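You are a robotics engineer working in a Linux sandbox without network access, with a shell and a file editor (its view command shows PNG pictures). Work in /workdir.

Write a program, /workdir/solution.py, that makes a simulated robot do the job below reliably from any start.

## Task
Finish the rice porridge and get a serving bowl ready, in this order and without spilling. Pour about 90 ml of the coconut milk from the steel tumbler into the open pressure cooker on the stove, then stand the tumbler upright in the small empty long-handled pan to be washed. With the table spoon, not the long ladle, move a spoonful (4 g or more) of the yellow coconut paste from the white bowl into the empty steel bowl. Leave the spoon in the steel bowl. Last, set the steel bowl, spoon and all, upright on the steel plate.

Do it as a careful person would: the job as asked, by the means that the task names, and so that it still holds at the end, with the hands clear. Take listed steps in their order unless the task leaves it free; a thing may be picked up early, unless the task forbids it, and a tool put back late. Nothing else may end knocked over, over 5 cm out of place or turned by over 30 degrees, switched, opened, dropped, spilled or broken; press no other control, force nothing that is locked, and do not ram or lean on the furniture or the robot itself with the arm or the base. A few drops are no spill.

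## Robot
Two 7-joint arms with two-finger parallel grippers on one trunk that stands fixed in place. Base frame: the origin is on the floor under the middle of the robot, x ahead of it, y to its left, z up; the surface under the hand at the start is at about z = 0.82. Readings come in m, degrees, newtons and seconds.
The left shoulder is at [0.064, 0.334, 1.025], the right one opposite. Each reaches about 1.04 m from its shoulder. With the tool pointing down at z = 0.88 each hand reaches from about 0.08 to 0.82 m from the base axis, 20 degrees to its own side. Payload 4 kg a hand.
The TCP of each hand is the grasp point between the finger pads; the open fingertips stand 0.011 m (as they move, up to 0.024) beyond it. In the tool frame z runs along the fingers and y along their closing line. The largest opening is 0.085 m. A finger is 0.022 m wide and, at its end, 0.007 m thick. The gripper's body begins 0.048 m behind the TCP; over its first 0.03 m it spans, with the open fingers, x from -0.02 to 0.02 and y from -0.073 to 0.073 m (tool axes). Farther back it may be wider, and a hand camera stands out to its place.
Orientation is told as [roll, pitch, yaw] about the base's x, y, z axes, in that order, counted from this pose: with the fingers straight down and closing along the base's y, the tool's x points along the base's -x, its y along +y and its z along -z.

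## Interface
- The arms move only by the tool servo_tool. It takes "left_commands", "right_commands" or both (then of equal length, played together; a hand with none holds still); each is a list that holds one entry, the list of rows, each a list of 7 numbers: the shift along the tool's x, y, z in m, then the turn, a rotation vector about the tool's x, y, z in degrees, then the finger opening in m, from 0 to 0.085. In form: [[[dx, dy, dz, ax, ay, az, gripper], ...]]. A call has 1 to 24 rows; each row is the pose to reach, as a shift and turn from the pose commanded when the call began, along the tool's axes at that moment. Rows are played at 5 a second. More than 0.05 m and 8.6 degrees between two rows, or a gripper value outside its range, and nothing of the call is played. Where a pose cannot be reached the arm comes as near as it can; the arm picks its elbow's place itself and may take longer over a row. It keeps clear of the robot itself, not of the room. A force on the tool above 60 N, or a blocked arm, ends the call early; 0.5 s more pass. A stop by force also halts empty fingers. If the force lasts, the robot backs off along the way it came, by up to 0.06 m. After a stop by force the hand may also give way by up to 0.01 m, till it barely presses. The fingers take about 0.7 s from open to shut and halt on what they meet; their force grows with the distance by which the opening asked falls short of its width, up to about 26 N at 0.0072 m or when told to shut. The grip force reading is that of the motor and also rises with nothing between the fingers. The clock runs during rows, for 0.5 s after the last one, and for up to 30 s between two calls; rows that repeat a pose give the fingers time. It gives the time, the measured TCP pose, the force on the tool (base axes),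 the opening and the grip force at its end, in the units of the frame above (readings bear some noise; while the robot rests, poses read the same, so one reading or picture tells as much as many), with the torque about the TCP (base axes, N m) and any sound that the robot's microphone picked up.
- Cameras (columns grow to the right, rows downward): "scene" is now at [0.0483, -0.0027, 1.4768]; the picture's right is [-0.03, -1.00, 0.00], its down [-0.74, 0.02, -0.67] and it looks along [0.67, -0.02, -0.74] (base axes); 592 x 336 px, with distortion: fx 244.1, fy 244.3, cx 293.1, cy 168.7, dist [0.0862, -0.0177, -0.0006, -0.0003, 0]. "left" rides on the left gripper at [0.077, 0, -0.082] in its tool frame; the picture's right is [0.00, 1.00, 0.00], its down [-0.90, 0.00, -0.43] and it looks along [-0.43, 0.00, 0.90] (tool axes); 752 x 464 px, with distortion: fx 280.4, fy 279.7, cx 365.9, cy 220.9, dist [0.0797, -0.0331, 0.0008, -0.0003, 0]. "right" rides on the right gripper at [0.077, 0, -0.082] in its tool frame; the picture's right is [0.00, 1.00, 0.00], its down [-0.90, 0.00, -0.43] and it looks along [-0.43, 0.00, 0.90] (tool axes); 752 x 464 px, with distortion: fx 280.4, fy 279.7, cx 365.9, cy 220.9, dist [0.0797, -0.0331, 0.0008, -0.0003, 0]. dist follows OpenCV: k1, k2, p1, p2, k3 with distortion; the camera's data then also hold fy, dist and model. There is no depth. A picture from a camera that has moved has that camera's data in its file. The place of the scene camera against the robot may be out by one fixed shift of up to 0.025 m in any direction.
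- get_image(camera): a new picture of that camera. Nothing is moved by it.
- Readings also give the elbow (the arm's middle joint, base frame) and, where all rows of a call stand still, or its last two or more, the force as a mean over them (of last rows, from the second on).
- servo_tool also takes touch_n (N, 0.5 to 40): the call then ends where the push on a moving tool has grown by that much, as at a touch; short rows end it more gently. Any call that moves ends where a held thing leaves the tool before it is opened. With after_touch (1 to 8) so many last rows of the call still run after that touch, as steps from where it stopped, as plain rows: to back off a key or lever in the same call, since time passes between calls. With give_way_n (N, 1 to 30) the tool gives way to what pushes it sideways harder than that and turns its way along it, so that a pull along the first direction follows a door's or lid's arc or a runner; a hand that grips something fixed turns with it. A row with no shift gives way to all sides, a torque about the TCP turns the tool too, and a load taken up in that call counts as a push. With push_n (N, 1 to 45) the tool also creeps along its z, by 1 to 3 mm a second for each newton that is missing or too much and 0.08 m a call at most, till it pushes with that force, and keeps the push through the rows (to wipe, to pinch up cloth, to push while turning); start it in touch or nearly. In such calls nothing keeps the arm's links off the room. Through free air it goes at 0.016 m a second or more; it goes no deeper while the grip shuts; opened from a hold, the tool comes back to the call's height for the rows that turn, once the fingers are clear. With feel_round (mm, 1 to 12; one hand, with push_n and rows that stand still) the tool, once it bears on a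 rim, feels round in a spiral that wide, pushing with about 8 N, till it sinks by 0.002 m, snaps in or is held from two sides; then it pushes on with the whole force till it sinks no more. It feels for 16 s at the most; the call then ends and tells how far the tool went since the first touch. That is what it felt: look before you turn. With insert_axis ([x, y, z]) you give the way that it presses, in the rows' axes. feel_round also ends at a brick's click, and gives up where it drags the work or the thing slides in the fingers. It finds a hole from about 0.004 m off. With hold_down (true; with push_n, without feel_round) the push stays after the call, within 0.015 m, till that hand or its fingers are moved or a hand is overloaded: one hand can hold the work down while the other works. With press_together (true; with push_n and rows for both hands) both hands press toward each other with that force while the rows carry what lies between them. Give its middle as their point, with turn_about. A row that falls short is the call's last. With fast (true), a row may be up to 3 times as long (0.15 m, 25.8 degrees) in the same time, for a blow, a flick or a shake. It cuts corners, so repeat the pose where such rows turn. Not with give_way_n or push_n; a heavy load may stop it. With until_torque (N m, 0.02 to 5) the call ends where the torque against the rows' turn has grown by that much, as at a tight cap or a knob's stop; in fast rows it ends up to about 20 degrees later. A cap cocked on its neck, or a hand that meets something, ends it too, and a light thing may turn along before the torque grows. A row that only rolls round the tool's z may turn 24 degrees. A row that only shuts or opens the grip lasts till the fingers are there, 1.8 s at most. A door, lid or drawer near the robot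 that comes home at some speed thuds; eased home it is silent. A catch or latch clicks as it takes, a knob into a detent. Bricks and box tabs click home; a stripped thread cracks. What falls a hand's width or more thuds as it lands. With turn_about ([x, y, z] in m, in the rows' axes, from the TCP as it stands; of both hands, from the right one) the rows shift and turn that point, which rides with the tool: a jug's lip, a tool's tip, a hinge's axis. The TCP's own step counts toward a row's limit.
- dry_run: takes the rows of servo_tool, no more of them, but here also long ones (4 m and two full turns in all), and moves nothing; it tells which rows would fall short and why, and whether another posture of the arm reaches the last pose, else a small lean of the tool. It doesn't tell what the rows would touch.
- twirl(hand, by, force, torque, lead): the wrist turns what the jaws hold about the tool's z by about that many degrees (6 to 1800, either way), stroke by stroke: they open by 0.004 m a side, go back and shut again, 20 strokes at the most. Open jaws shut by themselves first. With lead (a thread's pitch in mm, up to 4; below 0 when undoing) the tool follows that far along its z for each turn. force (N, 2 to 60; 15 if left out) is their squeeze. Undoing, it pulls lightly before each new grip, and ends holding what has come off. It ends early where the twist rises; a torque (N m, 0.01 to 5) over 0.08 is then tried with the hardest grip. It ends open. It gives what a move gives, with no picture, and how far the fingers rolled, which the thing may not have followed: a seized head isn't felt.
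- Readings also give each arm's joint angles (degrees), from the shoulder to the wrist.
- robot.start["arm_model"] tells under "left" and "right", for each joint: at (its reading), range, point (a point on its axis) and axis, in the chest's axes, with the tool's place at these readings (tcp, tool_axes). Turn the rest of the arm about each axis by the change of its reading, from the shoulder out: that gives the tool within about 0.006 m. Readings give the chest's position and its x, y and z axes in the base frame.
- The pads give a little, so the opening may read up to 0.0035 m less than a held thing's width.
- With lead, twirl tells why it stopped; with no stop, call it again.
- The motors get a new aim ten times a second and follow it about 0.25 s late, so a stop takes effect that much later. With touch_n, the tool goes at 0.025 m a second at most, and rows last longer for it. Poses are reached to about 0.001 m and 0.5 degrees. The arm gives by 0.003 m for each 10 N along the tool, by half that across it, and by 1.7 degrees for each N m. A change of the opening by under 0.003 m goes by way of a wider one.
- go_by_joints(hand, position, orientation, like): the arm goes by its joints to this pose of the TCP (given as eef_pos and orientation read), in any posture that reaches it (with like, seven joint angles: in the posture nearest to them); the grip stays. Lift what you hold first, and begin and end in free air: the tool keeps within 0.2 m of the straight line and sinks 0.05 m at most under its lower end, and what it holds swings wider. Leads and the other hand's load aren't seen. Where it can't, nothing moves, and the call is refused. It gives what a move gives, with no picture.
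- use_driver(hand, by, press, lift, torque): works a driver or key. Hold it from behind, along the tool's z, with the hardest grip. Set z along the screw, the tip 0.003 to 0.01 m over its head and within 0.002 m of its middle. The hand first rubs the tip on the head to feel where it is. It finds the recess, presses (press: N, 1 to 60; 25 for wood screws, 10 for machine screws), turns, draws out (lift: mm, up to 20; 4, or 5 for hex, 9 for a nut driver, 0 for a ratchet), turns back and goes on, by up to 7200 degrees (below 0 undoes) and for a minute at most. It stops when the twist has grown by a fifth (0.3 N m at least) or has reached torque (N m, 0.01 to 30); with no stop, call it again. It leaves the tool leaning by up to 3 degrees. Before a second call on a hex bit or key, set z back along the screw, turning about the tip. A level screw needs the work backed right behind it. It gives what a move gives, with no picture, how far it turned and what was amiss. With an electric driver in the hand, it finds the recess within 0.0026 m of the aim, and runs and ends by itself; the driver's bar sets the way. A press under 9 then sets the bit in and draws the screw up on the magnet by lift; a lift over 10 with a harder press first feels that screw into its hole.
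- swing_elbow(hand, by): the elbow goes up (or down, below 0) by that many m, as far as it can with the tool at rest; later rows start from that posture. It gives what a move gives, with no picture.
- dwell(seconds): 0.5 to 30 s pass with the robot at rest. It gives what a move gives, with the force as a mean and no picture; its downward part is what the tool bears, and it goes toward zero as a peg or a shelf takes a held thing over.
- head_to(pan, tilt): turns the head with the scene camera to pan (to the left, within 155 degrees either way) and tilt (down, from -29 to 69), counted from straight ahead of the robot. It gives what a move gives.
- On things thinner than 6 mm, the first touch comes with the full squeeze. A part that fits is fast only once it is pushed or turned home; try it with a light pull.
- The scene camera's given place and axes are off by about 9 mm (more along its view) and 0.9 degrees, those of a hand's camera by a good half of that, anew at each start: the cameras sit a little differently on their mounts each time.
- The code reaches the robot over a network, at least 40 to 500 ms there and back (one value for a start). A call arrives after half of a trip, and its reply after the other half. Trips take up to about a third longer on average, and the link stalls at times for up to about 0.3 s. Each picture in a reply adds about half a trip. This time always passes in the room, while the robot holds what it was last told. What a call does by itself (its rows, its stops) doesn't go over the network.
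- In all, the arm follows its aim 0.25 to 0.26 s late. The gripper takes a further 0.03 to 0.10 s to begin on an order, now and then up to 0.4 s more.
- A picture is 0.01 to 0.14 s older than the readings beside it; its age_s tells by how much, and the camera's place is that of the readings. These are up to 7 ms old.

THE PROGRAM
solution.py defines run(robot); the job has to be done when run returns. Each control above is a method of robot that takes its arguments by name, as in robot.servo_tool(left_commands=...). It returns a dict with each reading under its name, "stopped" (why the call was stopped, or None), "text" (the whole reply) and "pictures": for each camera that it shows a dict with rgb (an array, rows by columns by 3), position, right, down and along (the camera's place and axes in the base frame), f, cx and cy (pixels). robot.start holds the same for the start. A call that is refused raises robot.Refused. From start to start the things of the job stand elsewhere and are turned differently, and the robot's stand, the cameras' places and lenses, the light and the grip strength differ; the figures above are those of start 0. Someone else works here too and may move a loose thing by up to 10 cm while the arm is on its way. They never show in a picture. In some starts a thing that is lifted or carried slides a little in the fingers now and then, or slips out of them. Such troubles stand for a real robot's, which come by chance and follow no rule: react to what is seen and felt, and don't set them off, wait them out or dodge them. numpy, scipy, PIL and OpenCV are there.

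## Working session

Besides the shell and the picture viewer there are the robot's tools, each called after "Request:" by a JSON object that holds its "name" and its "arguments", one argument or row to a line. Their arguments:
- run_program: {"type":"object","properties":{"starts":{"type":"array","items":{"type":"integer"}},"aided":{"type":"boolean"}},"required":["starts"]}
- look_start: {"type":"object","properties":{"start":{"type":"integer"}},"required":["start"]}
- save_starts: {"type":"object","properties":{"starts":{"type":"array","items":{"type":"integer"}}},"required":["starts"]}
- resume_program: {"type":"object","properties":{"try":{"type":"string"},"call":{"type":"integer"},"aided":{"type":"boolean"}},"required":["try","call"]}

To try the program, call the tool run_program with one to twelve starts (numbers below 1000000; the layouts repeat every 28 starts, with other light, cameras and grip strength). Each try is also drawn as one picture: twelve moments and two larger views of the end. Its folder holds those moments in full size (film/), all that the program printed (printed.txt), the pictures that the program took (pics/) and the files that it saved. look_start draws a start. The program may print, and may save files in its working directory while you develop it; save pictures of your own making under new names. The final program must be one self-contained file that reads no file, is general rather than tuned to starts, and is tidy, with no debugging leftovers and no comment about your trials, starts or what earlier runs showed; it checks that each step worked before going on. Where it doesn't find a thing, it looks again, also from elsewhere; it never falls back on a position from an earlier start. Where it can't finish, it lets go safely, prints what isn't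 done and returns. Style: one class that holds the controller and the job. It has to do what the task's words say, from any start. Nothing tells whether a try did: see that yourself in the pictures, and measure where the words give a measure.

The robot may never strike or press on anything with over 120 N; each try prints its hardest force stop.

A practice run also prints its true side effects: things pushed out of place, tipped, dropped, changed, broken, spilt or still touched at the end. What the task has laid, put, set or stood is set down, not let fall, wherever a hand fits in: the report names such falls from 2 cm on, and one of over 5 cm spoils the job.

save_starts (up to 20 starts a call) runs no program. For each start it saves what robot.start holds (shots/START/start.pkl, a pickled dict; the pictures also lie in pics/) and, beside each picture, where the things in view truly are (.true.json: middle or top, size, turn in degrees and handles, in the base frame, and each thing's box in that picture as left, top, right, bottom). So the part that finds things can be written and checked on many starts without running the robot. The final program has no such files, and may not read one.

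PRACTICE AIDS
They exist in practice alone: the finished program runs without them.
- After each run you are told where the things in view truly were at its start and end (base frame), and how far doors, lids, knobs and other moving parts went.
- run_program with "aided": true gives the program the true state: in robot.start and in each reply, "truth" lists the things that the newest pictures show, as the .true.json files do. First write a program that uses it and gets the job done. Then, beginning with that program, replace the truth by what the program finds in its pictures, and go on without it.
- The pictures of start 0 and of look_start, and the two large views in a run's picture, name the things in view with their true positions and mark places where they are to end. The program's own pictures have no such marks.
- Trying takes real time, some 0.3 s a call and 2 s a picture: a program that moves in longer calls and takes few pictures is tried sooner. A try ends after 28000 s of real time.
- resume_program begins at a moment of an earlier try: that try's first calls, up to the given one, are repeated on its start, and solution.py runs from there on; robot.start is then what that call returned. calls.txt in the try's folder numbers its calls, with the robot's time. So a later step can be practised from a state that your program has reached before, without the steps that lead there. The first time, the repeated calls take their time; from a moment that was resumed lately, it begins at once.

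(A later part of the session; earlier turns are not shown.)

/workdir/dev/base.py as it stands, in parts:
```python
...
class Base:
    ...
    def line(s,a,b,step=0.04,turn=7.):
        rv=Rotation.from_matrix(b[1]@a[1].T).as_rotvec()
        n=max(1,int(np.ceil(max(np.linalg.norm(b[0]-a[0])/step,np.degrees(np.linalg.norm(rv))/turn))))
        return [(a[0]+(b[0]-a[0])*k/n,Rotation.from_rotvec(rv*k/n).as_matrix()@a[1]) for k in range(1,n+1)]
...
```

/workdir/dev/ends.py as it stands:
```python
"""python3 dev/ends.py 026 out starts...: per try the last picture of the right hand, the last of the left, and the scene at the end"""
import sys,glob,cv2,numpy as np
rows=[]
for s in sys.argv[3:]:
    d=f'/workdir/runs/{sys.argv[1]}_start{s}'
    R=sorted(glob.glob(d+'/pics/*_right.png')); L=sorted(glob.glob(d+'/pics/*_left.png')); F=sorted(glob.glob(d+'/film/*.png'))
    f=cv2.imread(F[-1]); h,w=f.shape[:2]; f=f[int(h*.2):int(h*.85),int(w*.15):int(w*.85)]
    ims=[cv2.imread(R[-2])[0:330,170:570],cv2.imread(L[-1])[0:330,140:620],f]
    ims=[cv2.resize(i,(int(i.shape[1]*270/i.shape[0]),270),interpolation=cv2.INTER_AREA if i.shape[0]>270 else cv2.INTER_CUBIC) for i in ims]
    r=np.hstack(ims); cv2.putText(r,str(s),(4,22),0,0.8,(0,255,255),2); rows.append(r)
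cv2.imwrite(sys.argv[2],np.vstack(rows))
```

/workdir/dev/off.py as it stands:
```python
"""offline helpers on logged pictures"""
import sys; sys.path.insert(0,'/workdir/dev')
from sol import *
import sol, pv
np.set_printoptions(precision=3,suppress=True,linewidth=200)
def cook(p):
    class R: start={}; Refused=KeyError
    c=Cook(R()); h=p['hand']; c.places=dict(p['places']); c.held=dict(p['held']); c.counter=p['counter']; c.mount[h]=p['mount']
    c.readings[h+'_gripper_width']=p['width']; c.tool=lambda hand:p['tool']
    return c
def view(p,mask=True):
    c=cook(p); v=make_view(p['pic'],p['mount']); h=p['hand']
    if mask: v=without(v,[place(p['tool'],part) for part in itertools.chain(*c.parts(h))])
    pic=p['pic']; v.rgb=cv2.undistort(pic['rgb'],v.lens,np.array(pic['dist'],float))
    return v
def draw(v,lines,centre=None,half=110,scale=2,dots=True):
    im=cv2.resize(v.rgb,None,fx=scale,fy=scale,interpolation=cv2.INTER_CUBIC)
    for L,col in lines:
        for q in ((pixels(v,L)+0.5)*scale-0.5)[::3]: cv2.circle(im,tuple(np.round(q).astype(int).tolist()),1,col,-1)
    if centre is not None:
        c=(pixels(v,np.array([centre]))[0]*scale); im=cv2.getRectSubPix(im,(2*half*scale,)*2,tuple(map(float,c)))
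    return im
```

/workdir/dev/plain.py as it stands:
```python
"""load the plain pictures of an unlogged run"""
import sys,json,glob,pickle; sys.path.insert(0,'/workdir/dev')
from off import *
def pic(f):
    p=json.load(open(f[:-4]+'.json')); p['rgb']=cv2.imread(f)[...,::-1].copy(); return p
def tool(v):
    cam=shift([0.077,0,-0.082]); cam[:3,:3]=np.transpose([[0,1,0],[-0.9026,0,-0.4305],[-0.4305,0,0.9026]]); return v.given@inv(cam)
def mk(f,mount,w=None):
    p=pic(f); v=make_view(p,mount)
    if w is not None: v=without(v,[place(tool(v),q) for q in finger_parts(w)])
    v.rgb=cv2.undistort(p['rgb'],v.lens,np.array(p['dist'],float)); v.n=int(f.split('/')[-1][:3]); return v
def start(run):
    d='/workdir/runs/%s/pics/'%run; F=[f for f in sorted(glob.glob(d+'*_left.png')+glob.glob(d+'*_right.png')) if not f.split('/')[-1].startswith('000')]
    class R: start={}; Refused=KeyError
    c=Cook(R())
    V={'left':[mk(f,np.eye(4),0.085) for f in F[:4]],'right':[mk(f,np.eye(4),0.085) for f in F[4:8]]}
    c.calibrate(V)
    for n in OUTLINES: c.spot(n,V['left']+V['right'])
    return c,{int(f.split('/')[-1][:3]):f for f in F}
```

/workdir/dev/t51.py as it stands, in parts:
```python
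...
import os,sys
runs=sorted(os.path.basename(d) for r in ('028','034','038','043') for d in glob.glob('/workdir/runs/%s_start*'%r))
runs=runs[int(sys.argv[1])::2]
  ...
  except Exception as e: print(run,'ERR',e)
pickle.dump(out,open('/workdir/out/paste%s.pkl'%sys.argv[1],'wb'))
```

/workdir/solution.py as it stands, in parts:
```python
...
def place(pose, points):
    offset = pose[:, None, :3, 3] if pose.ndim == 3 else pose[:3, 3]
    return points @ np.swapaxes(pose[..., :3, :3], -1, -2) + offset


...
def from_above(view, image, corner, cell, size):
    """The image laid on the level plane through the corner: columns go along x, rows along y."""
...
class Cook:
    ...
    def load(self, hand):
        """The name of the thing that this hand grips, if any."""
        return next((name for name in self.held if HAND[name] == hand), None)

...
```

View /workdir/out/d.png

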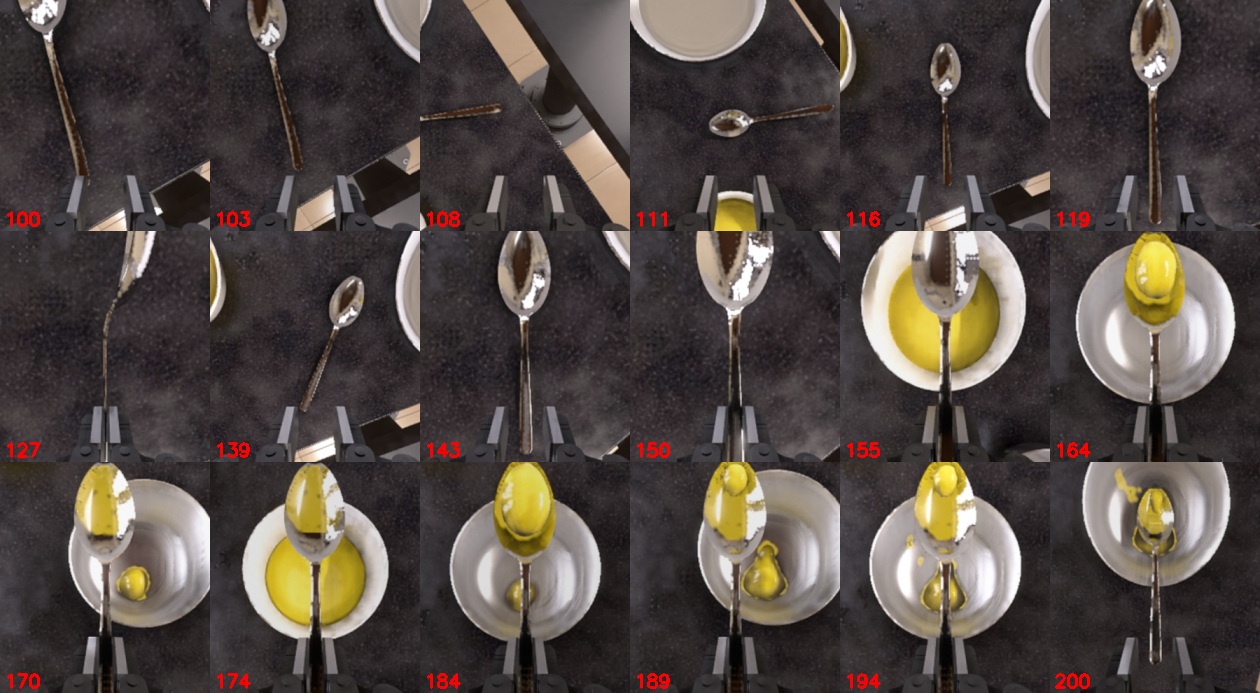

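Request:
{"name": "run_program", "arguments": {
  "starts": [1054,1055,1056,1057,1058,1059,1060,1061,1062,1063,1064,1065]
}}

```text
start 1054: the program ran to its end; ended at 310 s after 157 calls; force stops 0; side effects: none; picture: runs/047_start1054/film.png
truly, at the start (base frame, m): tumbler of coconut milk middle [0.464, 0.041, 0.866], turned -8.0 degrees; pressure cooker middle [0.843, 0.008, 1.003], turned -90.0 degrees; milk pan middle [0.587, -0.355, 0.869], turned -90.0 degrees; spoon middle [0.369, 0.032, 0.829], turned -96.0 degrees; white bowl of coconut paste middle [0.512, 0.216, 0.85], turned 163.0 degrees; steel bowl middle [0.347, 0.406, 0.845], turned -119.0 degrees; steel plate top [0.374, -0.23, 0.821], turned -96.0 degrees; steel plate middle [0.374, -0.23, 0.83], turned -96.0 degrees; ladle middle [0.368, -0.677, 0.825], turned -89.0 degrees; right burner knob middle [0.716, -0.341, 0.873], turned to 0.0 degrees (shut 0.0, open 180.0)
truly, at the end (base frame, m): tumbler of coconut milk middle [0.589, -0.277, 0.871], turned -155.0 degrees; pressure cooker middle [0.843, 0.008, 1.003], turned -90.0 degrees; milk pan middle [0.587, -0.355, 0.869], turned -90.0 degrees; spoon middle [0.325, -0.201, 0.871], turned -30.0 degrees; white bowl of coconut paste middle [0.512, 0.216, 0.85], turned 163.0 degrees; steel bowl middle [0.375, -0.232, 0.849], turned -69.0 degrees; steel plate top [0.374, -0.23, 0.821], turned -96.0 degrees; ladle middle [0.368, -0.677, 0.825], turned -89.0 degrees; onion middle [0.48, -0.93, 0.859], turned -90.0 degrees; top left drawer unit drawer middle [0.514, 0.737, 0.708], slid to 0.0 (shut 0.0, open 0.475); right burner knob middle [0.716, -0.341, 0.873], turned to 0.0 degrees (shut 0.0, open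 180.0); garlic bulb middle [0.51, -1.0, 0.846], turned -50.0 degrees
truly, parts that move: right burner knob turns from 0 (shut) to 180 (open) degrees: 0 at the start, 0 to 0 on the way, 0 at the end; top left drawer unit drawer slides from 0 (shut) to 475 (open) mm: 0 at the start, 0 to 0 on the way, 0 at the end; left burner knob turns from 0 (shut) to 180 (open) degrees: 0 at the start, 0 to 0 on the way, 0 at the end; lighter button slides from 0 (shut) to 14 (open) mm: -0 at the start, -0 to -0 on the way, -0 at the end; right pot cupboard door turns from 0 (shut) to 108 (open) degrees: 0 at the start, 0 to 0 on the way, 0 at the end; left pot cupboard door turns from 0 (shut) to 108 (open) degrees: 0 at the start, 0 to 0 on the way, 0 at the end; second left drawer unit drawer slides from 0 (shut) to 475 (open) mm: 0 at the start, 0 to 0 on the way, 0 at the end
Poured 89 ml of coconut milk.
Moved about 7 g of coconut paste.
The job is done.

start 1055: the program ran to its end; ended at 332 s after 158 calls; force stops 0; side effects: none; picture: runs/047_start1055/film.png
truly, at the start (base frame, m): tumbler of coconut milk middle [0.6, -0.079, 0.866], turned 73.0 degrees; pressure cooker middle [0.843, 0.008, 1.003], turned -90.0 degrees; milk pan middle [0.587, -0.355, 0.869], turned -90.0 degrees; spoon middle [0.352, 0.09, 0.829], turned 126.0 degrees; white bowl of coconut paste middle [0.523, 0.076, 0.85], turned 112.0 degrees; steel bowl middle [0.433, 0.433, 0.845], turned -164.0 degrees; steel plate top [0.4, -0.14, 0.821], turned -90.0 degrees; steel plate middle [0.4, -0.14, 0.83], turned -90.0 degrees; ladle middle [0.368, -0.677, 0.825], turned -89.0 degrees; right burner knob middle [0.716, -0.341, 0.873], turned to 0.0 degrees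 (shut 0.0, open 180.0)
truly, at the end (base frame, m): tumbler of coconut milk middle [0.588, -0.279, 0.871], turned 37.0 degrees; pressure cooker middle [0.843, 0.008, 1.003], turned -90.0 degrees; milk pan middle [0.587, -0.355, 0.869], turned -90.0 degrees; spoon middle [0.389, -0.086, 0.87], turned -77.0 degrees; white bowl of coconut paste middle [0.523, 0.076, 0.85], turned 112.0 degrees; steel bowl middle [0.4, -0.14, 0.849], turned 22.0 degrees; steel plate top [0.4, -0.14, 0.821], turned -90.0 degrees; ladle middle [0.368, -0.677, 0.825], turned -89.0 degrees; onion middle [0.48, -0.93, 0.859], turned -90.0 degrees; top left drawer unit drawer middle [0.514, 0.737, 0.708], slid to 0.0 (shut 0.0, open 0.475); right burner knob middle [0.716, -0.341, 0.873], turned to 0.0 degrees (shut 0.0, open 180.0); garlic bulb middle [0.51, -1.0, 0.846], turned -50.0 degrees
truly, parts that move: right burner knob turns from 0 (shut) to 180 (open) degrees: 0 at the start, 0 to 0 on the way, 0 at the end; top left drawer unit drawer slides from 0 (shut) to 475 (open) mm: 0 at the start, 0 to 0 on the way, 0 at the end; left burner knob turns from 0 (shut) to 180 (open) degrees: 0 at the start, 0 to 0 on the way, 0 at the end; lighter button slides from 0 (shut) to 14 (open) mm: -0 at the start, -0 to -0 on the way, -0 at the end; right pot cupboard door turns from 0 (shut) to 108 (open) degrees: 0 at the start, 0 to 0 on the way, 0 at the end; left pot cupboard door turns from 0 (shut) to 108 (open) degrees: 0 at the start, 0 to 0 on the way, 0 at the end; second left drawer unit drawer slides from 0 (shut) to 475 (open) mm: 0 at the start, 0 to 0 on the way, 0 at the end
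Poured 88 ml of coconut milk.
Moved about 6 g of coconut paste.
The job is done.

start 1056: the program ran to its end; ended at 307 s after 176 calls; force stops 0; side effects: none; picture: runs/047_start1056/film.png
truly, at the start (base frame, m): tumbler of coconut milk middle [0.661, 0.046, 0.866], turned 167.0 degrees; pressure cooker middle [0.843, 0.008, 1.003], turned -90.0 degrees; milk pan middle [0.615, -0.396, 0.869], turned -99.0 degrees; spoon middle [0.345, 0.118, 0.829], turned 82.0 degrees; white bowl of coconut paste middle [0.468, -0.045, 0.85], turned -79.0 degrees; steel bowl middle [0.445, 0.382, 0.845], turned -129.0 degrees; steel plate top [0.366, -0.283, 0.821], turned -98.0 degrees; steel plate middle [0.366, -0.283, 0.83], turned -98.0 degrees; ladle middle [0.368, -0.677, 0.825], turned -89.0 degrees; right burner knob middle [0.716, -0.341, 0.873], turned to 0.0 degrees (shut 0.0, open 180.0)
truly, at the end (base frame, m): tumbler of coconut milk middle [0.632, -0.323, 0.871], turned 99.0 degrees; pressure cooker middle [0.843, 0.008, 1.003], turned -90.0 degrees; milk pan middle [0.615, -0.396, 0.869], turned -99.0 degrees; spoon middle [0.368, -0.235, 0.869], turned -97.0 degrees; white bowl of coconut paste middle [0.468, -0.045, 0.85], turned -79.0 degrees; steel bowl middle [0.362, -0.285, 0.849], turned 45.0 degrees; steel plate top [0.366, -0.283, 0.821], turned -98.0 degrees; ladle middle [0.368, -0.677, 0.825], turned -89.0 degrees; onion middle [0.48, -0.93, 0.859], turned -90.0 degrees; top left drawer unit drawer middle [0.514, 0.737, 0.708], slid to 0.0 (shut 0.0, open 0.475); right burner knob middle [0.716, -0.341, 0.873], turned to 0.0 degrees (shut 0.0, open 180.0); garlic bulb middle [0.51, -1.0, 0.846], turned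 -50.0 degrees
truly, parts that move: right burner knob turns from 0 (shut) to 180 (open) degrees: 0 at the start, 0 to 0 on the way, 0 at the end; top left drawer unit drawer slides from 0 (shut) to 475 (open) mm: 0 at the start, 0 to 0 on the way, 0 at the end; left burner knob turns from 0 (shut) to 180 (open) degrees: 0 at the start, 0 to 0 on the way, 0 at the end; lighter button slides from 0 (shut) to 14 (open) mm: -0 at the start, -0 to -0 on the way, -0 at the end; right pot cupboard door turns from 0 (shut) to 108 (open) degrees: 0 at the start, 0 to 0 on the way, 0 at the end; left pot cupboard door turns from 0 (shut) to 108 (open) degrees: 0 at the start, 0 to 0 on the way, 0 at the end; left store cupboard door turns from 0 (shut) to 108 (open) degrees: 0 at the start, 0 to 0 on the way, 0 at the end
Poured 87 ml of coconut milk.
Moved about 7 g of coconut paste.
The job is done.

start 1057: the program ran to its end; ended at 383 s after 166 calls; force stops 0; side effects: none; picture: runs/047_start1057/film.png
truly, at the start (base frame, m): tumbler of coconut milk middle [0.693, 0.061, 0.866], turned -37.0 degrees; pressure cooker middle [0.893, 0.008, 1.003], turned -90.0 degrees; milk pan middle [0.666, -0.436, 0.869], turned -82.0 degrees; spoon middle [0.387, 0.228, 0.829], turned 75.0 degrees; white bowl of coconut paste middle [0.533, 0.069, 0.85], turned -75.0 degrees; steel bowl middle [0.584, 0.456, 0.845], turned -50.0 degrees; steel plate top [0.42, -0.241, 0.821], turned -105.0 degrees; steel plate middle [0.42, -0.241, 0.83], turned -105.0 degrees; ladle middle [0.418, -0.677, 0.825], turned -89.0 degrees
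truly, at the end (base frame, m): tumbler of coconut milk middle [0.661, -0.364, 0.871], turned -90.0 degrees; pressure cooker middle [0.893, 0.008, 1.003], turned -90.0 degrees; milk pan middle [0.666, -0.436, 0.869], turned -82.0 degrees; spoon middle [0.366, -0.237, 0.87], turned -1.0 degrees; white bowl of coconut paste middle [0.533, 0.069, 0.85], turned -76.0 degrees; steel bowl middle [0.42, -0.241, 0.849], turned -163.0 degrees; steel plate top [0.42, -0.241, 0.821], turned -105.0 degrees; ladle middle [0.418, -0.677, 0.825], turned -89.0 degrees; onion middle [0.53, -0.93, 0.859], turned -90.0 degrees; top left drawer unit drawer middle [0.564, 0.737, 0.708], slid to 0.0 (shut 0.0, open 0.475); garlic bulb middle [0.56, -1.0, 0.846], turned -50.0 degrees
truly, parts that move: top left drawer unit drawer slides from 0 (shut) to 475 (open) mm: 0 at the start, 0 to 0 on the way, 0 at the end; left burner knob turns from 0 (shut) to 180 (open) degrees: 0 at the start, 0 to 0 on the way, 0 at the end; right burner knob turns from 0 (shut) to 180 (open) degrees: 0 at the start, 0 to 0 on the way, 0 at the end; lighter button slides from 0 (shut) to 14 (open) mm: -0 at the start, -0 to -0 on the way, -0 at the end; left pot cupboard door turns from 0 (shut) to 108 (open) degrees: 0 at the start, 0 to 0 on the way, 0 at the end; right pot cupboard door turns from 0 (shut) to 108 (open) degrees: 0 at the start, 0 to 0 on the way, 0 at the end; second left drawer unit drawer slides from 0 (shut) to 475 (open) mm: 0 at the start, 0 to 0 on the way, 0 at the end; left store cupboard door turns from 0 (shut) to 108 (open) degrees: 0 at the start, 0 to 0 on the way, 0 at the end
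Poured 92 ml of coconut milk.
Moved about 12 g of coconut paste.
The job is done.

start 1058: the program ran to its end; ended at 340 s after 161 calls; force stops 0; side effects: none; picture: runs/047_start1058/film.png
truly, at the start (base frame, m): tumbler of coconut milk middle [0.659, -0.076, 0.866], turned 143.0 degrees; pressure cooker middle [0.843, 0.008, 1.003], turned -90.0 degrees; milk pan middle [0.623, -0.385, 0.869], turned -95.0 degrees; spoon middle [0.335, 0.09, 0.829], turned 140.0 degrees; white bowl of coconut paste middle [0.55, 0.079, 0.85], turned 172.0 degrees; steel bowl middle [0.486, 0.399, 0.845], turned 168.0 degrees; steel plate top [0.389, -0.197, 0.821], turned -95.0 degrees; right burner knob middle [0.716, -0.341, 0.873], turned to 0.0 degrees (shut 0.0, open 180.0); steel plate middle [0.389, -0.197, 0.83], turned -95.0 degrees; lighter button middle [0.767, -0.182, 0.916], slid to -0.0 (shut 0.0, open 0.014); gas lighter middle [0.855, -0.189, 0.915], turned -94.0 degrees; ladle middle [0.368, -0.677, 0.825], turned -89.0 degrees
truly, at the end (base frame, m): tumbler of coconut milk middle [0.636, -0.31, 0.871], turned 99.0 degrees; pressure cooker middle [0.843, 0.008, 1.003], turned -90.0 degrees; milk pan middle [0.623, -0.385, 0.869], turned -95.0 degrees; spoon middle [0.386, -0.14, 0.87], turned -91.0 degrees; white bowl of coconut paste middle [0.55, 0.079, 0.85], turned 172.0 degrees; steel bowl middle [0.386, -0.197, 0.849], turned -2.0 degrees; steel plate top [0.389, -0.197, 0.821], turned -95.0 degrees; ladle middle [0.368, -0.677, 0.825], turned -89.0 degrees; onion middle [0.48, -0.93, 0.859], turned -90.0 degrees; top left drawer unit drawer middle [0.514, 0.737, 0.708], slid to 0.0 (shut 0.0, open 0.475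); right burner knob middle [0.716, -0.341, 0.873], turned to 0.0 degrees (shut 0.0, open 180.0); garlic bulb middle [0.51, -1.0, 0.846], turned -50.0 degrees
truly, parts that move: right burner knob turns from 0 (shut) to 180 (open) degrees: 0 at the start, 0 to 0 on the way, 0 at the end; lighter button slides from 0 (shut) to 14 (open) mm: -0 at the start, -0 to -0 on the way, -0 at the end; top left drawer unit drawer slides from 0 (shut) to 475 (open) mm: 0 at the start, 0 to 0 on the way, 0 at the end; left burner knob turns from 0 (shut) to 180 (open) degrees: 0 at the start, 0 to 0 on the way, 0 at the end; right pot cupboard door turns from 0 (shut) to 108 (open) degrees: 0 at the start, 0 to 0 on the way, 0 at the end; left pot cupboard door turns from 0 (shut) to 108 (open) degrees: 0 at the start, 0 to 0 on the way, 0 at the end; left store cupboard door turns from 0 (shut) to 108 (open) degrees: 0 at the start, 0 to 0 on the way, 0 at the end
Poured 92 ml of coconut milk.
Moved about 7 g of coconut paste.
The job is done.

start 1059: the program ran to its end; ended at 367 s after 174 calls; force stops 0; side effects: none; picture: runs/047_start1059/film.png
truly, at the start (base frame, m): tumbler of coconut milk middle [0.601, -0.037, 0.866], turned 55.0 degrees; pressure cooker middle [0.843, 0.008, 1.003], turned -90.0 degrees; milk pan middle [0.562, -0.556, 0.869], turned -94.0 degrees; spoon middle [0.362, 0.098, 0.829], turned -134.0 degrees; white bowl of coconut paste middle [0.54, 0.1, 0.85], turned -90.0 degrees; steel bowl middle [0.498, 0.418, 0.845], turned -73.0 degrees; steel plate top [0.43, -0.231, 0.821], turned 74.0 degrees; steel plate middle [0.43, -0.231, 0.83], turned 74.0 degrees; ladle middle [0.368, -0.677, 0.825], turned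 -89.0 degrees; right burner knob middle [0.716, -0.341, 0.873], turned to 0.0 degrees (shut 0.0, open 180.0)
truly, at the end (base frame, m): tumbler of coconut milk middle [0.572, -0.482, 0.871], turned -96.0 degrees; pressure cooker middle [0.843, 0.008, 1.003], turned -90.0 degrees; milk pan middle [0.562, -0.556, 0.869], turned -94.0 degrees; spoon middle [0.413, -0.179, 0.87], turned -71.0 degrees; white bowl of coconut paste middle [0.54, 0.1, 0.85], turned -90.0 degrees; steel bowl middle [0.43, -0.232, 0.849], turned -74.0 degrees; steel plate top [0.43, -0.231, 0.821], turned 74.0 degrees; ladle middle [0.368, -0.677, 0.825], turned -89.0 degrees; onion middle [0.48, -0.93, 0.859], turned -90.0 degrees; top left drawer unit drawer middle [0.514, 0.737, 0.708], slid to 0.0 (shut 0.0, open 0.475); right burner knob middle [0.716, -0.341, 0.873], turned to 0.0 degrees (shut 0.0, open 180.0); garlic bulb middle [0.51, -1.0, 0.846], turned -50.0 degrees
truly, parts that move: right burner knob turns from 0 (shut) to 180 (open) degrees: 0 at the start, 0 to 0 on the way, 0 at the end; top left drawer unit drawer slides from 0 (shut) to 475 (open) mm: 0 at the start, 0 to 0 on the way, 0 at the end; left burner knob turns from 0 (shut) to 180 (open) degrees: 0 at the start, 0 to 0 on the way, 0 at the end; lighter button slides from 0 (shut) to 14 (open) mm: -0 at the start, -0 to -0 on the way, -0 at the end; left pot cupboard door turns from 0 (shut) to 108 (open) degrees: 0 at the start, 0 to 0 on the way, 0 at the end; right pot cupboard door turns from 0 (shut) to 108 (open) degrees: 0 at the start, 0 to 0 on the way, 0 at the end; second left drawer unit drawer slides from 0 (shut) to 475 (open) mm: 0 at the start, 0 to 0 on the way, 0 at the end
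Poured 88 ml of coconut milk.
Moved about 6 g of coconut paste.
The job is done.

start 1060: the program ran to its end; ended at 309 s after 150 calls; force stops 0; side effects: none; picture: runs/047_start1060/film.png
truly, at the start (base frame, m): tumbler of coconut milk middle [0.653, -0.116, 0.866], turned -58.0 degrees; pressure cooker middle [0.893, 0.008, 1.003], turned -90.0 degrees; milk pan middle [0.493, -0.363, 0.869], turned -175.0 degrees; spoon middle [0.351, 0.143, 0.829], turned 90.0 degrees; white bowl of coconut paste middle [0.559, 0.273, 0.85], turned -75.0 degrees; steel bowl middle [0.442, 0.493, 0.845], turned -36.0 degrees; steel plate top [0.45, -0.14, 0.821], turned -90.0 degrees; steel plate middle [0.45, -0.14, 0.83], turned -90.0 degrees; ladle middle [0.418, -0.677, 0.825], turned -89.0 degrees
truly, at the end (base frame, m): tumbler of coconut milk middle [0.568, -0.36, 0.871], turned 131.0 degrees; pressure cooker middle [0.893, 0.008, 1.003], turned -90.0 degrees; milk pan middle [0.493, -0.363, 0.869], turned -175.0 degrees; spoon middle [0.428, -0.085, 0.871], turned -77.0 degrees; white bowl of coconut paste middle [0.559, 0.273, 0.85], turned -75.0 degrees; steel bowl middle [0.445, -0.141, 0.849], turned 145.0 degrees; steel plate top [0.45, -0.14, 0.821], turned -90.0 degrees; ladle middle [0.418, -0.677, 0.825], turned -89.0 degrees; onion middle [0.53, -0.93, 0.859], turned -90.0 degrees; top left drawer unit drawer middle [0.564, 0.737, 0.708], slid to 0.0 (shut 0.0, open 0.475); garlic bulb middle [0.56, -1.0, 0.846], turned -50.0 degrees
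truly, parts that move: top left drawer unit drawer slides from 0 (shut) to 475 (open) mm: 0 at the start, 0 to 0 on the way, 0 at the end; left burner knob turns from 0 (shut) to 180 (open) degrees: 0 at the start, 0 to 0 on the way, 0 at the end; right burner knob turns from 0 (shut) to 180 (open) degrees: 0 at the start, 0 to 0 on the way, 0 at the end; lighter button slides from 0 (shut) to 14 (open) mm: -0 at the start, -0 to -0 on the way, -0 at the end; right pot cupboard door turns from 0 (shut) to 108 (open) degrees: 0 at the start, 0 to 0 on the way, 0 at the end; left pot cupboard door turns from 0 (shut) to 108 (open) degrees: 0 at the start, 0 to 0 on the way, 0 at the end; second left drawer unit drawer slides from 0 (shut) to 475 (open) mm: 0 at the start, 0 to 0 on the way, 0 at the end
Poured 89 ml of coconut milk.
Moved about 9 g of coconut paste.
The job is done.

start 1061: the program ran to its end; ended at 471 s after 191 calls; force stops 0; side effects: none; picture: runs/047_start1061/film.png
truly, at the start (base frame, m): tumbler of coconut milk middle [0.664, 0.001, 0.866], turned -174.0 degrees; pressure cooker middle [0.843, 0.058, 1.003], turned -90.0 degrees; milk pan middle [0.587, -0.305, 0.869], turned -90.0 degrees; spoon middle [0.398, 0.293, 0.829], turned -4.0 degrees; white bowl of coconut paste middle [0.419, 0.158, 0.85], turned 179.0 degrees; steel bowl middle [0.527, 0.493, 0.845], turned -94.0 degrees; steel plate top [0.373, -0.171, 0.821], turned -14.0 degrees; steel plate middle [0.373, -0.171, 0.83], turned -14.0 degrees; ladle middle [0.368, -0.627, 0.825], turned -89.0 degrees; right burner knob middle [0.716, -0.291, 0.873], turned to 0.0 degrees (shut 0.0, open 180.0)
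truly, at the end (base frame, m): tumbler of coconut milk middle [0.593, -0.23, 0.871], turned 136.0 degrees; pressure cooker middle [0.843, 0.058, 1.003], turned -90.0 degrees; milk pan middle [0.587, -0.305, 0.869], turned -90.0 degrees; spoon middle [0.33, -0.148, 0.869], turned -24.0 degrees; white bowl of coconut paste middle [0.419, 0.158, 0.85], turned 179.0 degrees; steel bowl middle [0.378, -0.169, 0.849], turned 132.0 degrees; steel plate top [0.373, -0.171, 0.821], turned -14.0 degrees; ladle middle [0.368, -0.627, 0.825], turned -89.0 degrees; onion middle [0.48, -0.88, 0.859], turned -90.0 degrees; garlic bulb middle [0.51, -0.95, 0.846], turned -50.0 degrees; ginger root middle [0.41, -0.94, 0.834], turned -10.0 degrees; top left drawer unit drawer middle [0.514, 0.787, 0.708], slid to 0.0 (shut 0.0, open 0.475)
truly, parts that move: right burner knob turns from 0 (shut) to 180 (open) degrees: 0 at the start, 0 to 0 on the way, 0 at the end; top left drawer unit drawer slides from 0 (shut) to 475 (open) mm: 0 at the start, 0 to 0 on the way, 0 at the end; left burner knob turns from 0 (shut) to 180 (open) degrees: 0 at the start, 0 to 0 on the way, 0 at the end; lighter button slides from 0 (shut) to 14 (open) mm: -0 at the start, -0 to -0 on the way, -0 at the end; left pot cupboard door turns from 0 (shut) to 108 (open) degrees: 0 at the start, 0 to 0 on the way, 0 at the end; right pot cupboard door turns from 0 (shut) to 108 (open) degrees: 0 at the start, 0 to 0 on the way, 0 at the end; second left drawer unit drawer slides from 0 (shut) to 475 (open) mm: 0 at the start, 0 to 0 on the way, 0 at the end
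Poured 93 ml of coconut milk.
Moved about 5 g of coconut paste.
The job is done.

start 1062: the program ran to its end; ended at 313 s after 164 calls; force stops 0; side effects: none; picture: runs/047_start1062/film.png
truly, at the start (base frame, m): tumbler of coconut milk middle [0.633, -0.092, 0.866], turned -64.0 degrees; pressure cooker middle [0.843, 0.058, 1.003], turned -90.0 degrees; milk pan middle [0.587, -0.305, 0.869], turned -90.0 degrees; spoon middle [0.353, 0.105, 0.829], turned -159.0 degrees; white bowl of coconut paste middle [0.392, 0.307, 0.85], turned 14.0 degrees; steel bowl middle [0.524, 0.518, 0.845], turned 99.0 degrees; steel plate top [0.4, -0.09, 0.821], turned -90.0 degrees; ladle middle [0.368, -0.627, 0.825], turned -89.0 degrees; steel plate middle [0.4, -0.09, 0.83], turned -90.0 degrees; right burner knob middle [0.716, -0.291, 0.873], turned to 0.0 degrees (shut 0.0, open 180.0)
truly, at the end (base frame, m): tumbler of coconut milk middle [0.593, -0.231, 0.871], turned -93.0 degrees; pressure cooker middle [0.843, 0.058, 1.003], turned -90.0 degrees; milk pan middle [0.587, -0.305, 0.869], turned -90.0 degrees; spoon middle [0.439, -0.059, 0.869], turned -146.0 degrees; white bowl of coconut paste middle [0.392, 0.307, 0.85], turned 14.0 degrees; steel bowl middle [0.398, -0.089, 0.849], turned 15.0 degrees; steel plate top [0.4, -0.09, 0.821], turned -90.0 degrees; ladle middle [0.368, -0.627, 0.825], turned -89.0 degrees; onion middle [0.48, -0.88, 0.859], turned -90.0 degrees; garlic bulb middle [0.51, -0.95, 0.846], turned -50.0 degrees; ginger root middle [0.41, -0.94, 0.834], turned -10.0 degrees; top left drawer unit drawer middle [0.514, 0.787, 0.708], slid to 0.0 (shut 0.0, open 0.475)
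truly, parts that move: right burner knob turns from 0 (shut) to 180 (open) degrees: 0 at the start, 0 to 0 on the way, 0 at the end; top left drawer unit drawer slides from 0 (shut) to 475 (open) mm: 0 at the start, 0 to 0 on the way, 0 at the end; left burner knob turns from 0 (shut) to 180 (open) degrees: 0 at the start, 0 to 0 on the way, 0 at the end; lighter button slides from 0 (shut) to 14 (open) mm: -0 at the start, -0 to -0 on the way, -0 at the end; right pot cupboard door turns from 0 (shut) to 108 (open) degrees: 0 at the start, 0 to 0 on the way, 0 at the end; left pot cupboard door turns from 0 (shut) to 108 (open) degrees: 0 at the start, 0 to 0 on the way, 0 at the end; second left drawer unit drawer slides from 0 (shut) to 475 (open) mm: 0 at the start, 0 to 0 on the way, 0 at the end
Poured 91 ml of coconut milk.
Moved about 6 g of coconut paste.
The job is done.

start 1063: the program ran to its end; ended at 322 s after 151 calls; force stops 0; side effects: none; picture: runs/047_start1063/film.png
truly, at the start (base frame, m): tumbler of coconut milk middle [0.707, -0.263, 0.866], turned 117.0 degrees; pressure cooker middle [0.893, 0.008, 1.003], turned -90.0 degrees; milk pan middle [0.635, -0.509, 0.869], turned -79.0 degrees; spoon middle [0.404, 0.223, 0.829], turned 143.0 degrees; white bowl of coconut paste middle [0.538, 0.053, 0.85], turned -89.0 degrees; steel bowl middle [0.561, 0.484, 0.845], turned 108.0 degrees; steel plate top [0.499, -0.171, 0.821], turned 63.0 degrees; steel plate middle [0.499, -0.171, 0.83], turned 63.0 degrees; right burner knob middle [0.766, -0.341, 0.873], turned to 0.0 degrees (shut 0.0, open 180.0); lighter button middle [0.817, -0.182, 0.916], slid to -0.0 (shut 0.0, open 0.014); ladle middle [0.418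, -0.677, 0.825], turned -89.0 degrees
truly, at the end (base frame, m): tumbler of coconut milk middle [0.624, -0.436, 0.871], turned 89.0 degrees; pressure cooker middle [0.893, 0.008, 1.003], turned -90.0 degrees; milk pan middle [0.635, -0.509, 0.869], turned -79.0 degrees; spoon middle [0.442, -0.17, 0.87], turned 0.0 degrees; white bowl of coconut paste middle [0.538, 0.053, 0.85], turned -89.0 degrees; steel bowl middle [0.498, -0.17, 0.849], turned -2.0 degrees; steel plate top [0.499, -0.171, 0.821], turned 63.0 degrees; ladle middle [0.418, -0.677, 0.825], turned -89.0 degrees; onion middle [0.53, -0.93, 0.859], turned -90.0 degrees; top left drawer unit drawer middle [0.564, 0.737, 0.708], slid to 0.0 (shut 0.0, open 0.475); garlic bulb middle [0.56, -1.0, 0.846], turned -50.0 degrees
truly, parts that move: right burner knob turns from 0 (shut) to 180 (open) degrees: 0 at the start, 0 to 0 on the way, 0 at the end; lighter button slides from 0 (shut) to 14 (open) mm: -0 at the start, -0 to -0 on the way, -0 at the end; top left drawer unit drawer slides from 0 (shut) to 475 (open) mm: 0 at the start, 0 to 0 on the way, 0 at the end; left burner knob turns from 0 (shut) to 180 (open) degrees: 0 at the start, 0 to 0 on the way, 0 at the end; left pot cupboard door turns from 0 (shut) to 108 (open) degrees: 0 at the start, 0 to 0 on the way, 0 at the end; second left drawer unit drawer slides from 0 (shut) to 475 (open) mm: 0 at the start, 0 to 0 on the way, 0 at the end; right pot cupboard door turns from 0 (shut) to 108 (open) degrees: 0 at the start, 0 to 0 on the way, 0 at the end
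Poured 90 ml of coconut milk.
Moved about 9 g of coconut paste.
The job is done.

start 1064: the program ran to its end; ended at 310 s after 157 calls; force stops 0; side effects: none; picture: runs/047_start1064/film.png
truly, at the start (base frame, m): tumbler of coconut milk middle [0.566, -0.1, 0.866], turned -60.0 degrees; pressure cooker middle [0.793, 0.058, 1.003], turned -90.0 degrees; milk pan middle [0.504, -0.397, 0.869], turned -68.0 degrees; spoon middle [0.293, 0.108, 0.829], turned 42.0 degrees; white bowl of coconut paste middle [0.475, 0.13, 0.85], turned -83.0 degrees; steel bowl middle [0.391, 0.43, 0.845], turned -174.0 degrees; steel plate top [0.35, -0.09, 0.821], turned -90.0 degrees; ladle middle [0.318, -0.627, 0.825], turned -89.0 degrees; right burner knob middle [0.666, -0.291, 0.873], turned to 0.0 degrees (shut 0.0, open 180.0); steel plate middle [0.35, -0.09, 0.83], turned -90.0 degrees
truly, at the end (base frame, m): tumbler of coconut milk middle [0.48, -0.326, 0.871], turned 164.0 degrees; pressure cooker middle [0.793, 0.058, 1.003], turned -90.0 degrees; milk pan middle [0.504, -0.397, 0.869], turned -68.0 degrees; spoon middle [0.328, -0.043, 0.87], turned -73.0 degrees; white bowl of coconut paste middle [0.475, 0.13, 0.85], turned -83.0 degrees; steel bowl middle [0.345, -0.094, 0.849], turned 24.0 degrees; steel plate top [0.35, -0.09, 0.821], turned -90.0 degrees; ladle middle [0.318, -0.627, 0.825], turned -89.0 degrees; onion middle [0.43, -0.88, 0.859], turned -90.0 degrees; pestle middle [0.855, -0.781, 0.914], turned -64.0 degrees; garlic bulb middle [0.46, -0.95, 0.846], turned -50.0 degrees; top left drawer unit drawer middle [0.464, 0.787, 0.708], slid to 0.0 (shut 0.0, open 0.475); ginger root middle [0.36, -0.94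, 0.834], turned -10.0 degrees; gas cock middle [0.908, -0.61, 0.889], turned to 90.0 degrees (shut 0.0, open 90.0); cooker lid middle [0.818, 0.482, 0.845], turned -152.0 degrees
truly, parts that move: right burner knob turns from 0 (shut) to 180 (open) degrees: 0 at the start, 0 to 0 on the way, 0 at the end; top left drawer unit drawer slides from 0 (shut) to 475 (open) mm: 0 at the start, 0 to 0 on the way, 0 at the end; gas cock turns from 0 (shut) to 90 (open) degrees: 90 at the start, 90 to 90 on the way, 90 at the end; left burner knob turns from 0 (shut) to 180 (open) degrees: 0 at the start, 0 to 0 on the way, 0 at the end; lighter button slides from 0 (shut) to 14 (open) mm: -0 at the start, -0 to -0 on the way, -0 at the end; right pot cupboard door turns from 0 (shut) to 108 (open) degrees: 0 at the start, 0 to 0 on the way, 0 at the end; left pot cupboard door turns from 0 (shut) to 108 (open) degrees: 0 at the start, 0 to 0 on the way, 0 at the end
Poured 90 ml of coconut milk.
Moved about 10 g of coconut paste.
The job is done.

start 1065: the program ran to its end; ended at 301 s after 156 calls; force stops 0; side effects: none; picture: runs/047_start1065/film.png
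truly, at the start (base frame, m): tumbler of coconut milk middle [0.702, -0.104, 0.866], turned -86.0 degrees; pressure cooker middle [0.893, 0.008, 1.003], turned -90.0 degrees; milk pan middle [0.608, -0.36, 0.869], turned -172.0 degrees; spoon middle [0.384, 0.145, 0.829], turned -47.0 degrees; white bowl of coconut paste middle [0.578, 0.122, 0.85], turned 79.0 degrees; steel bowl middle [0.391, 0.352, 0.845], turned 86.0 degrees; steel plate top [0.461, -0.09, 0.821], turned 82.0 degrees; steel plate middle [0.461, -0.09, 0.83], turned 82.0 degrees; ladle middle [0.418, -0.677, 0.825], turned -89.0 degrees
truly, at the end (base frame, m): tumbler of coconut milk middle [0.684, -0.353, 0.872], turned -149.0 degrees; pressure cooker middle [0.893, 0.008, 1.003], turned -90.0 degrees; milk pan middle [0.608, -0.36, 0.869], turned -172.0 degrees; spoon middle [0.418, -0.056, 0.87], turned -37.0 degrees; white bowl of coconut paste middle [0.578, 0.122, 0.85], turned 79.0 degrees; steel bowl middle [0.463, -0.091, 0.849], turned 148.0 degrees; steel plate top [0.461, -0.09, 0.821], turned 82.0 degrees; ladle middle [0.418, -0.677, 0.825], turned -89.0 degrees; onion middle [0.53, -0.93, 0.859], turned -90.0 degrees; top left drawer unit drawer middle [0.564, 0.737, 0.708], slid to 0.0 (shut 0.0, open 0.475); garlic bulb middle [0.56, -1.0, 0.846], turned -50.0 degrees
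truly, parts that move: top left drawer unit drawer slides from 0 (shut) to 475 (open) mm: 0 at the start, 0 to 0 on the way, 0 at the end; left burner knob turns from 0 (shut) to 180 (open) degrees: 0 at the start, 0 to 0 on the way, 0 at the end; right burner knob turns from 0 (shut) to 180 (open) degrees: 0 at the start, 0 to 0 on the way, 0 at the end; lighter button slides from 0 (shut) to 14 (open) mm: -0 at the start, -0 to -0 on the way, -0 at the end; left pot cupboard door turns from 0 (shut) to 108 (open) degrees: 0 at the start, 0 to 0 on the way, 0 at the end; right pot cupboard door turns from 0 (shut) to 108 (open) degrees: 0 at the start, 0 to 0 on the way, 0 at the end
Poured 97 ml of coconut milk.
Moved about 6 g of coconut paste.
The job is done.
```

```bash
cd /workdir; cmp solution.py dev/final_v10.py && echo "solution.py = v10"; sed -e "s/for r in ('028','034','038','043')/for r in ('047',)/" -e "s#out/paste%s.pkl#out/pasteb%s.pkl#" dev/t51.py > dev/t54.py; cd dev; (OMP_NUM_THREADS=1 python3 t54.py 0 > ../out/p0.txt 2>&1 & OMP_NUM_THREADS=1 python3 t54.py 1 > ../out/p1.txt 2>&1; wait); cat ../out/p0.txt ../out/p1.txt | sort | tr '\n' ';'
cat > t55.py <<'E'
from plain import *
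D=sorted(pickle.load(open('/workdir/out/pasteb0.pkl','rb'))+pickle.load(open('/workdir/out/pasteb1.pkl','rb')),key=lambda d:(d['run'],d['n']))
ims=[]
for d in D:
    v=mk(d['f'],d['mount'])
    cell,half=0.0004,125
    corner=place(d['bowl'],np.array([-half*cell,-half*cell,0.01]))
    im=np.dstack([from_above(v,v.rgb[...,k].astype(np.float32),corner,cell,(2*half,2*half)) for k in (2,1,0)]).astype(np.uint8).copy()
    cv2.putText(im,'%s #%d p%d'%(d['run'].split('start')[1],d['n'],d['pitch']),(2,18),0,0.6,(0,0,255),2); cv2.line(im,(5,244),(80,244),(0,0,255),2); ims.append(im)
ims+=[0*ims[0]]*(-len(ims)%5)
cv2.imwrite('/workdir/out/d.png',np.vstack([np.hstack(ims[k:k+5]) for k in range(0,len(ims),5)]))
E
python3 t55.py; cd ..; python3 dev/ends.py 047 out/a.png 1054 1055 1056 1057; python3 dev/ends.py 047 out/b.png 1058 1059 1060 1061; python3 dev/ends.py 047 out/c.png 1062 1063 1064 1065
```

```text
solution.py = v10
047_start1054 129 36;047_start1055 132 21;047_start1056 130 29;047_start1057 132 36;047_start1057 153 35;047_start1058 132 27;047_start1059 130 33;047_start1059 150 32;047_start1060 130 27;047_start1061 134 7;047_start1061 154 6;047_start1061 173 7;047_start1062 136 28;047_start1063 135 29;047_start1064 129 21;047_start1065 130 11;
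```

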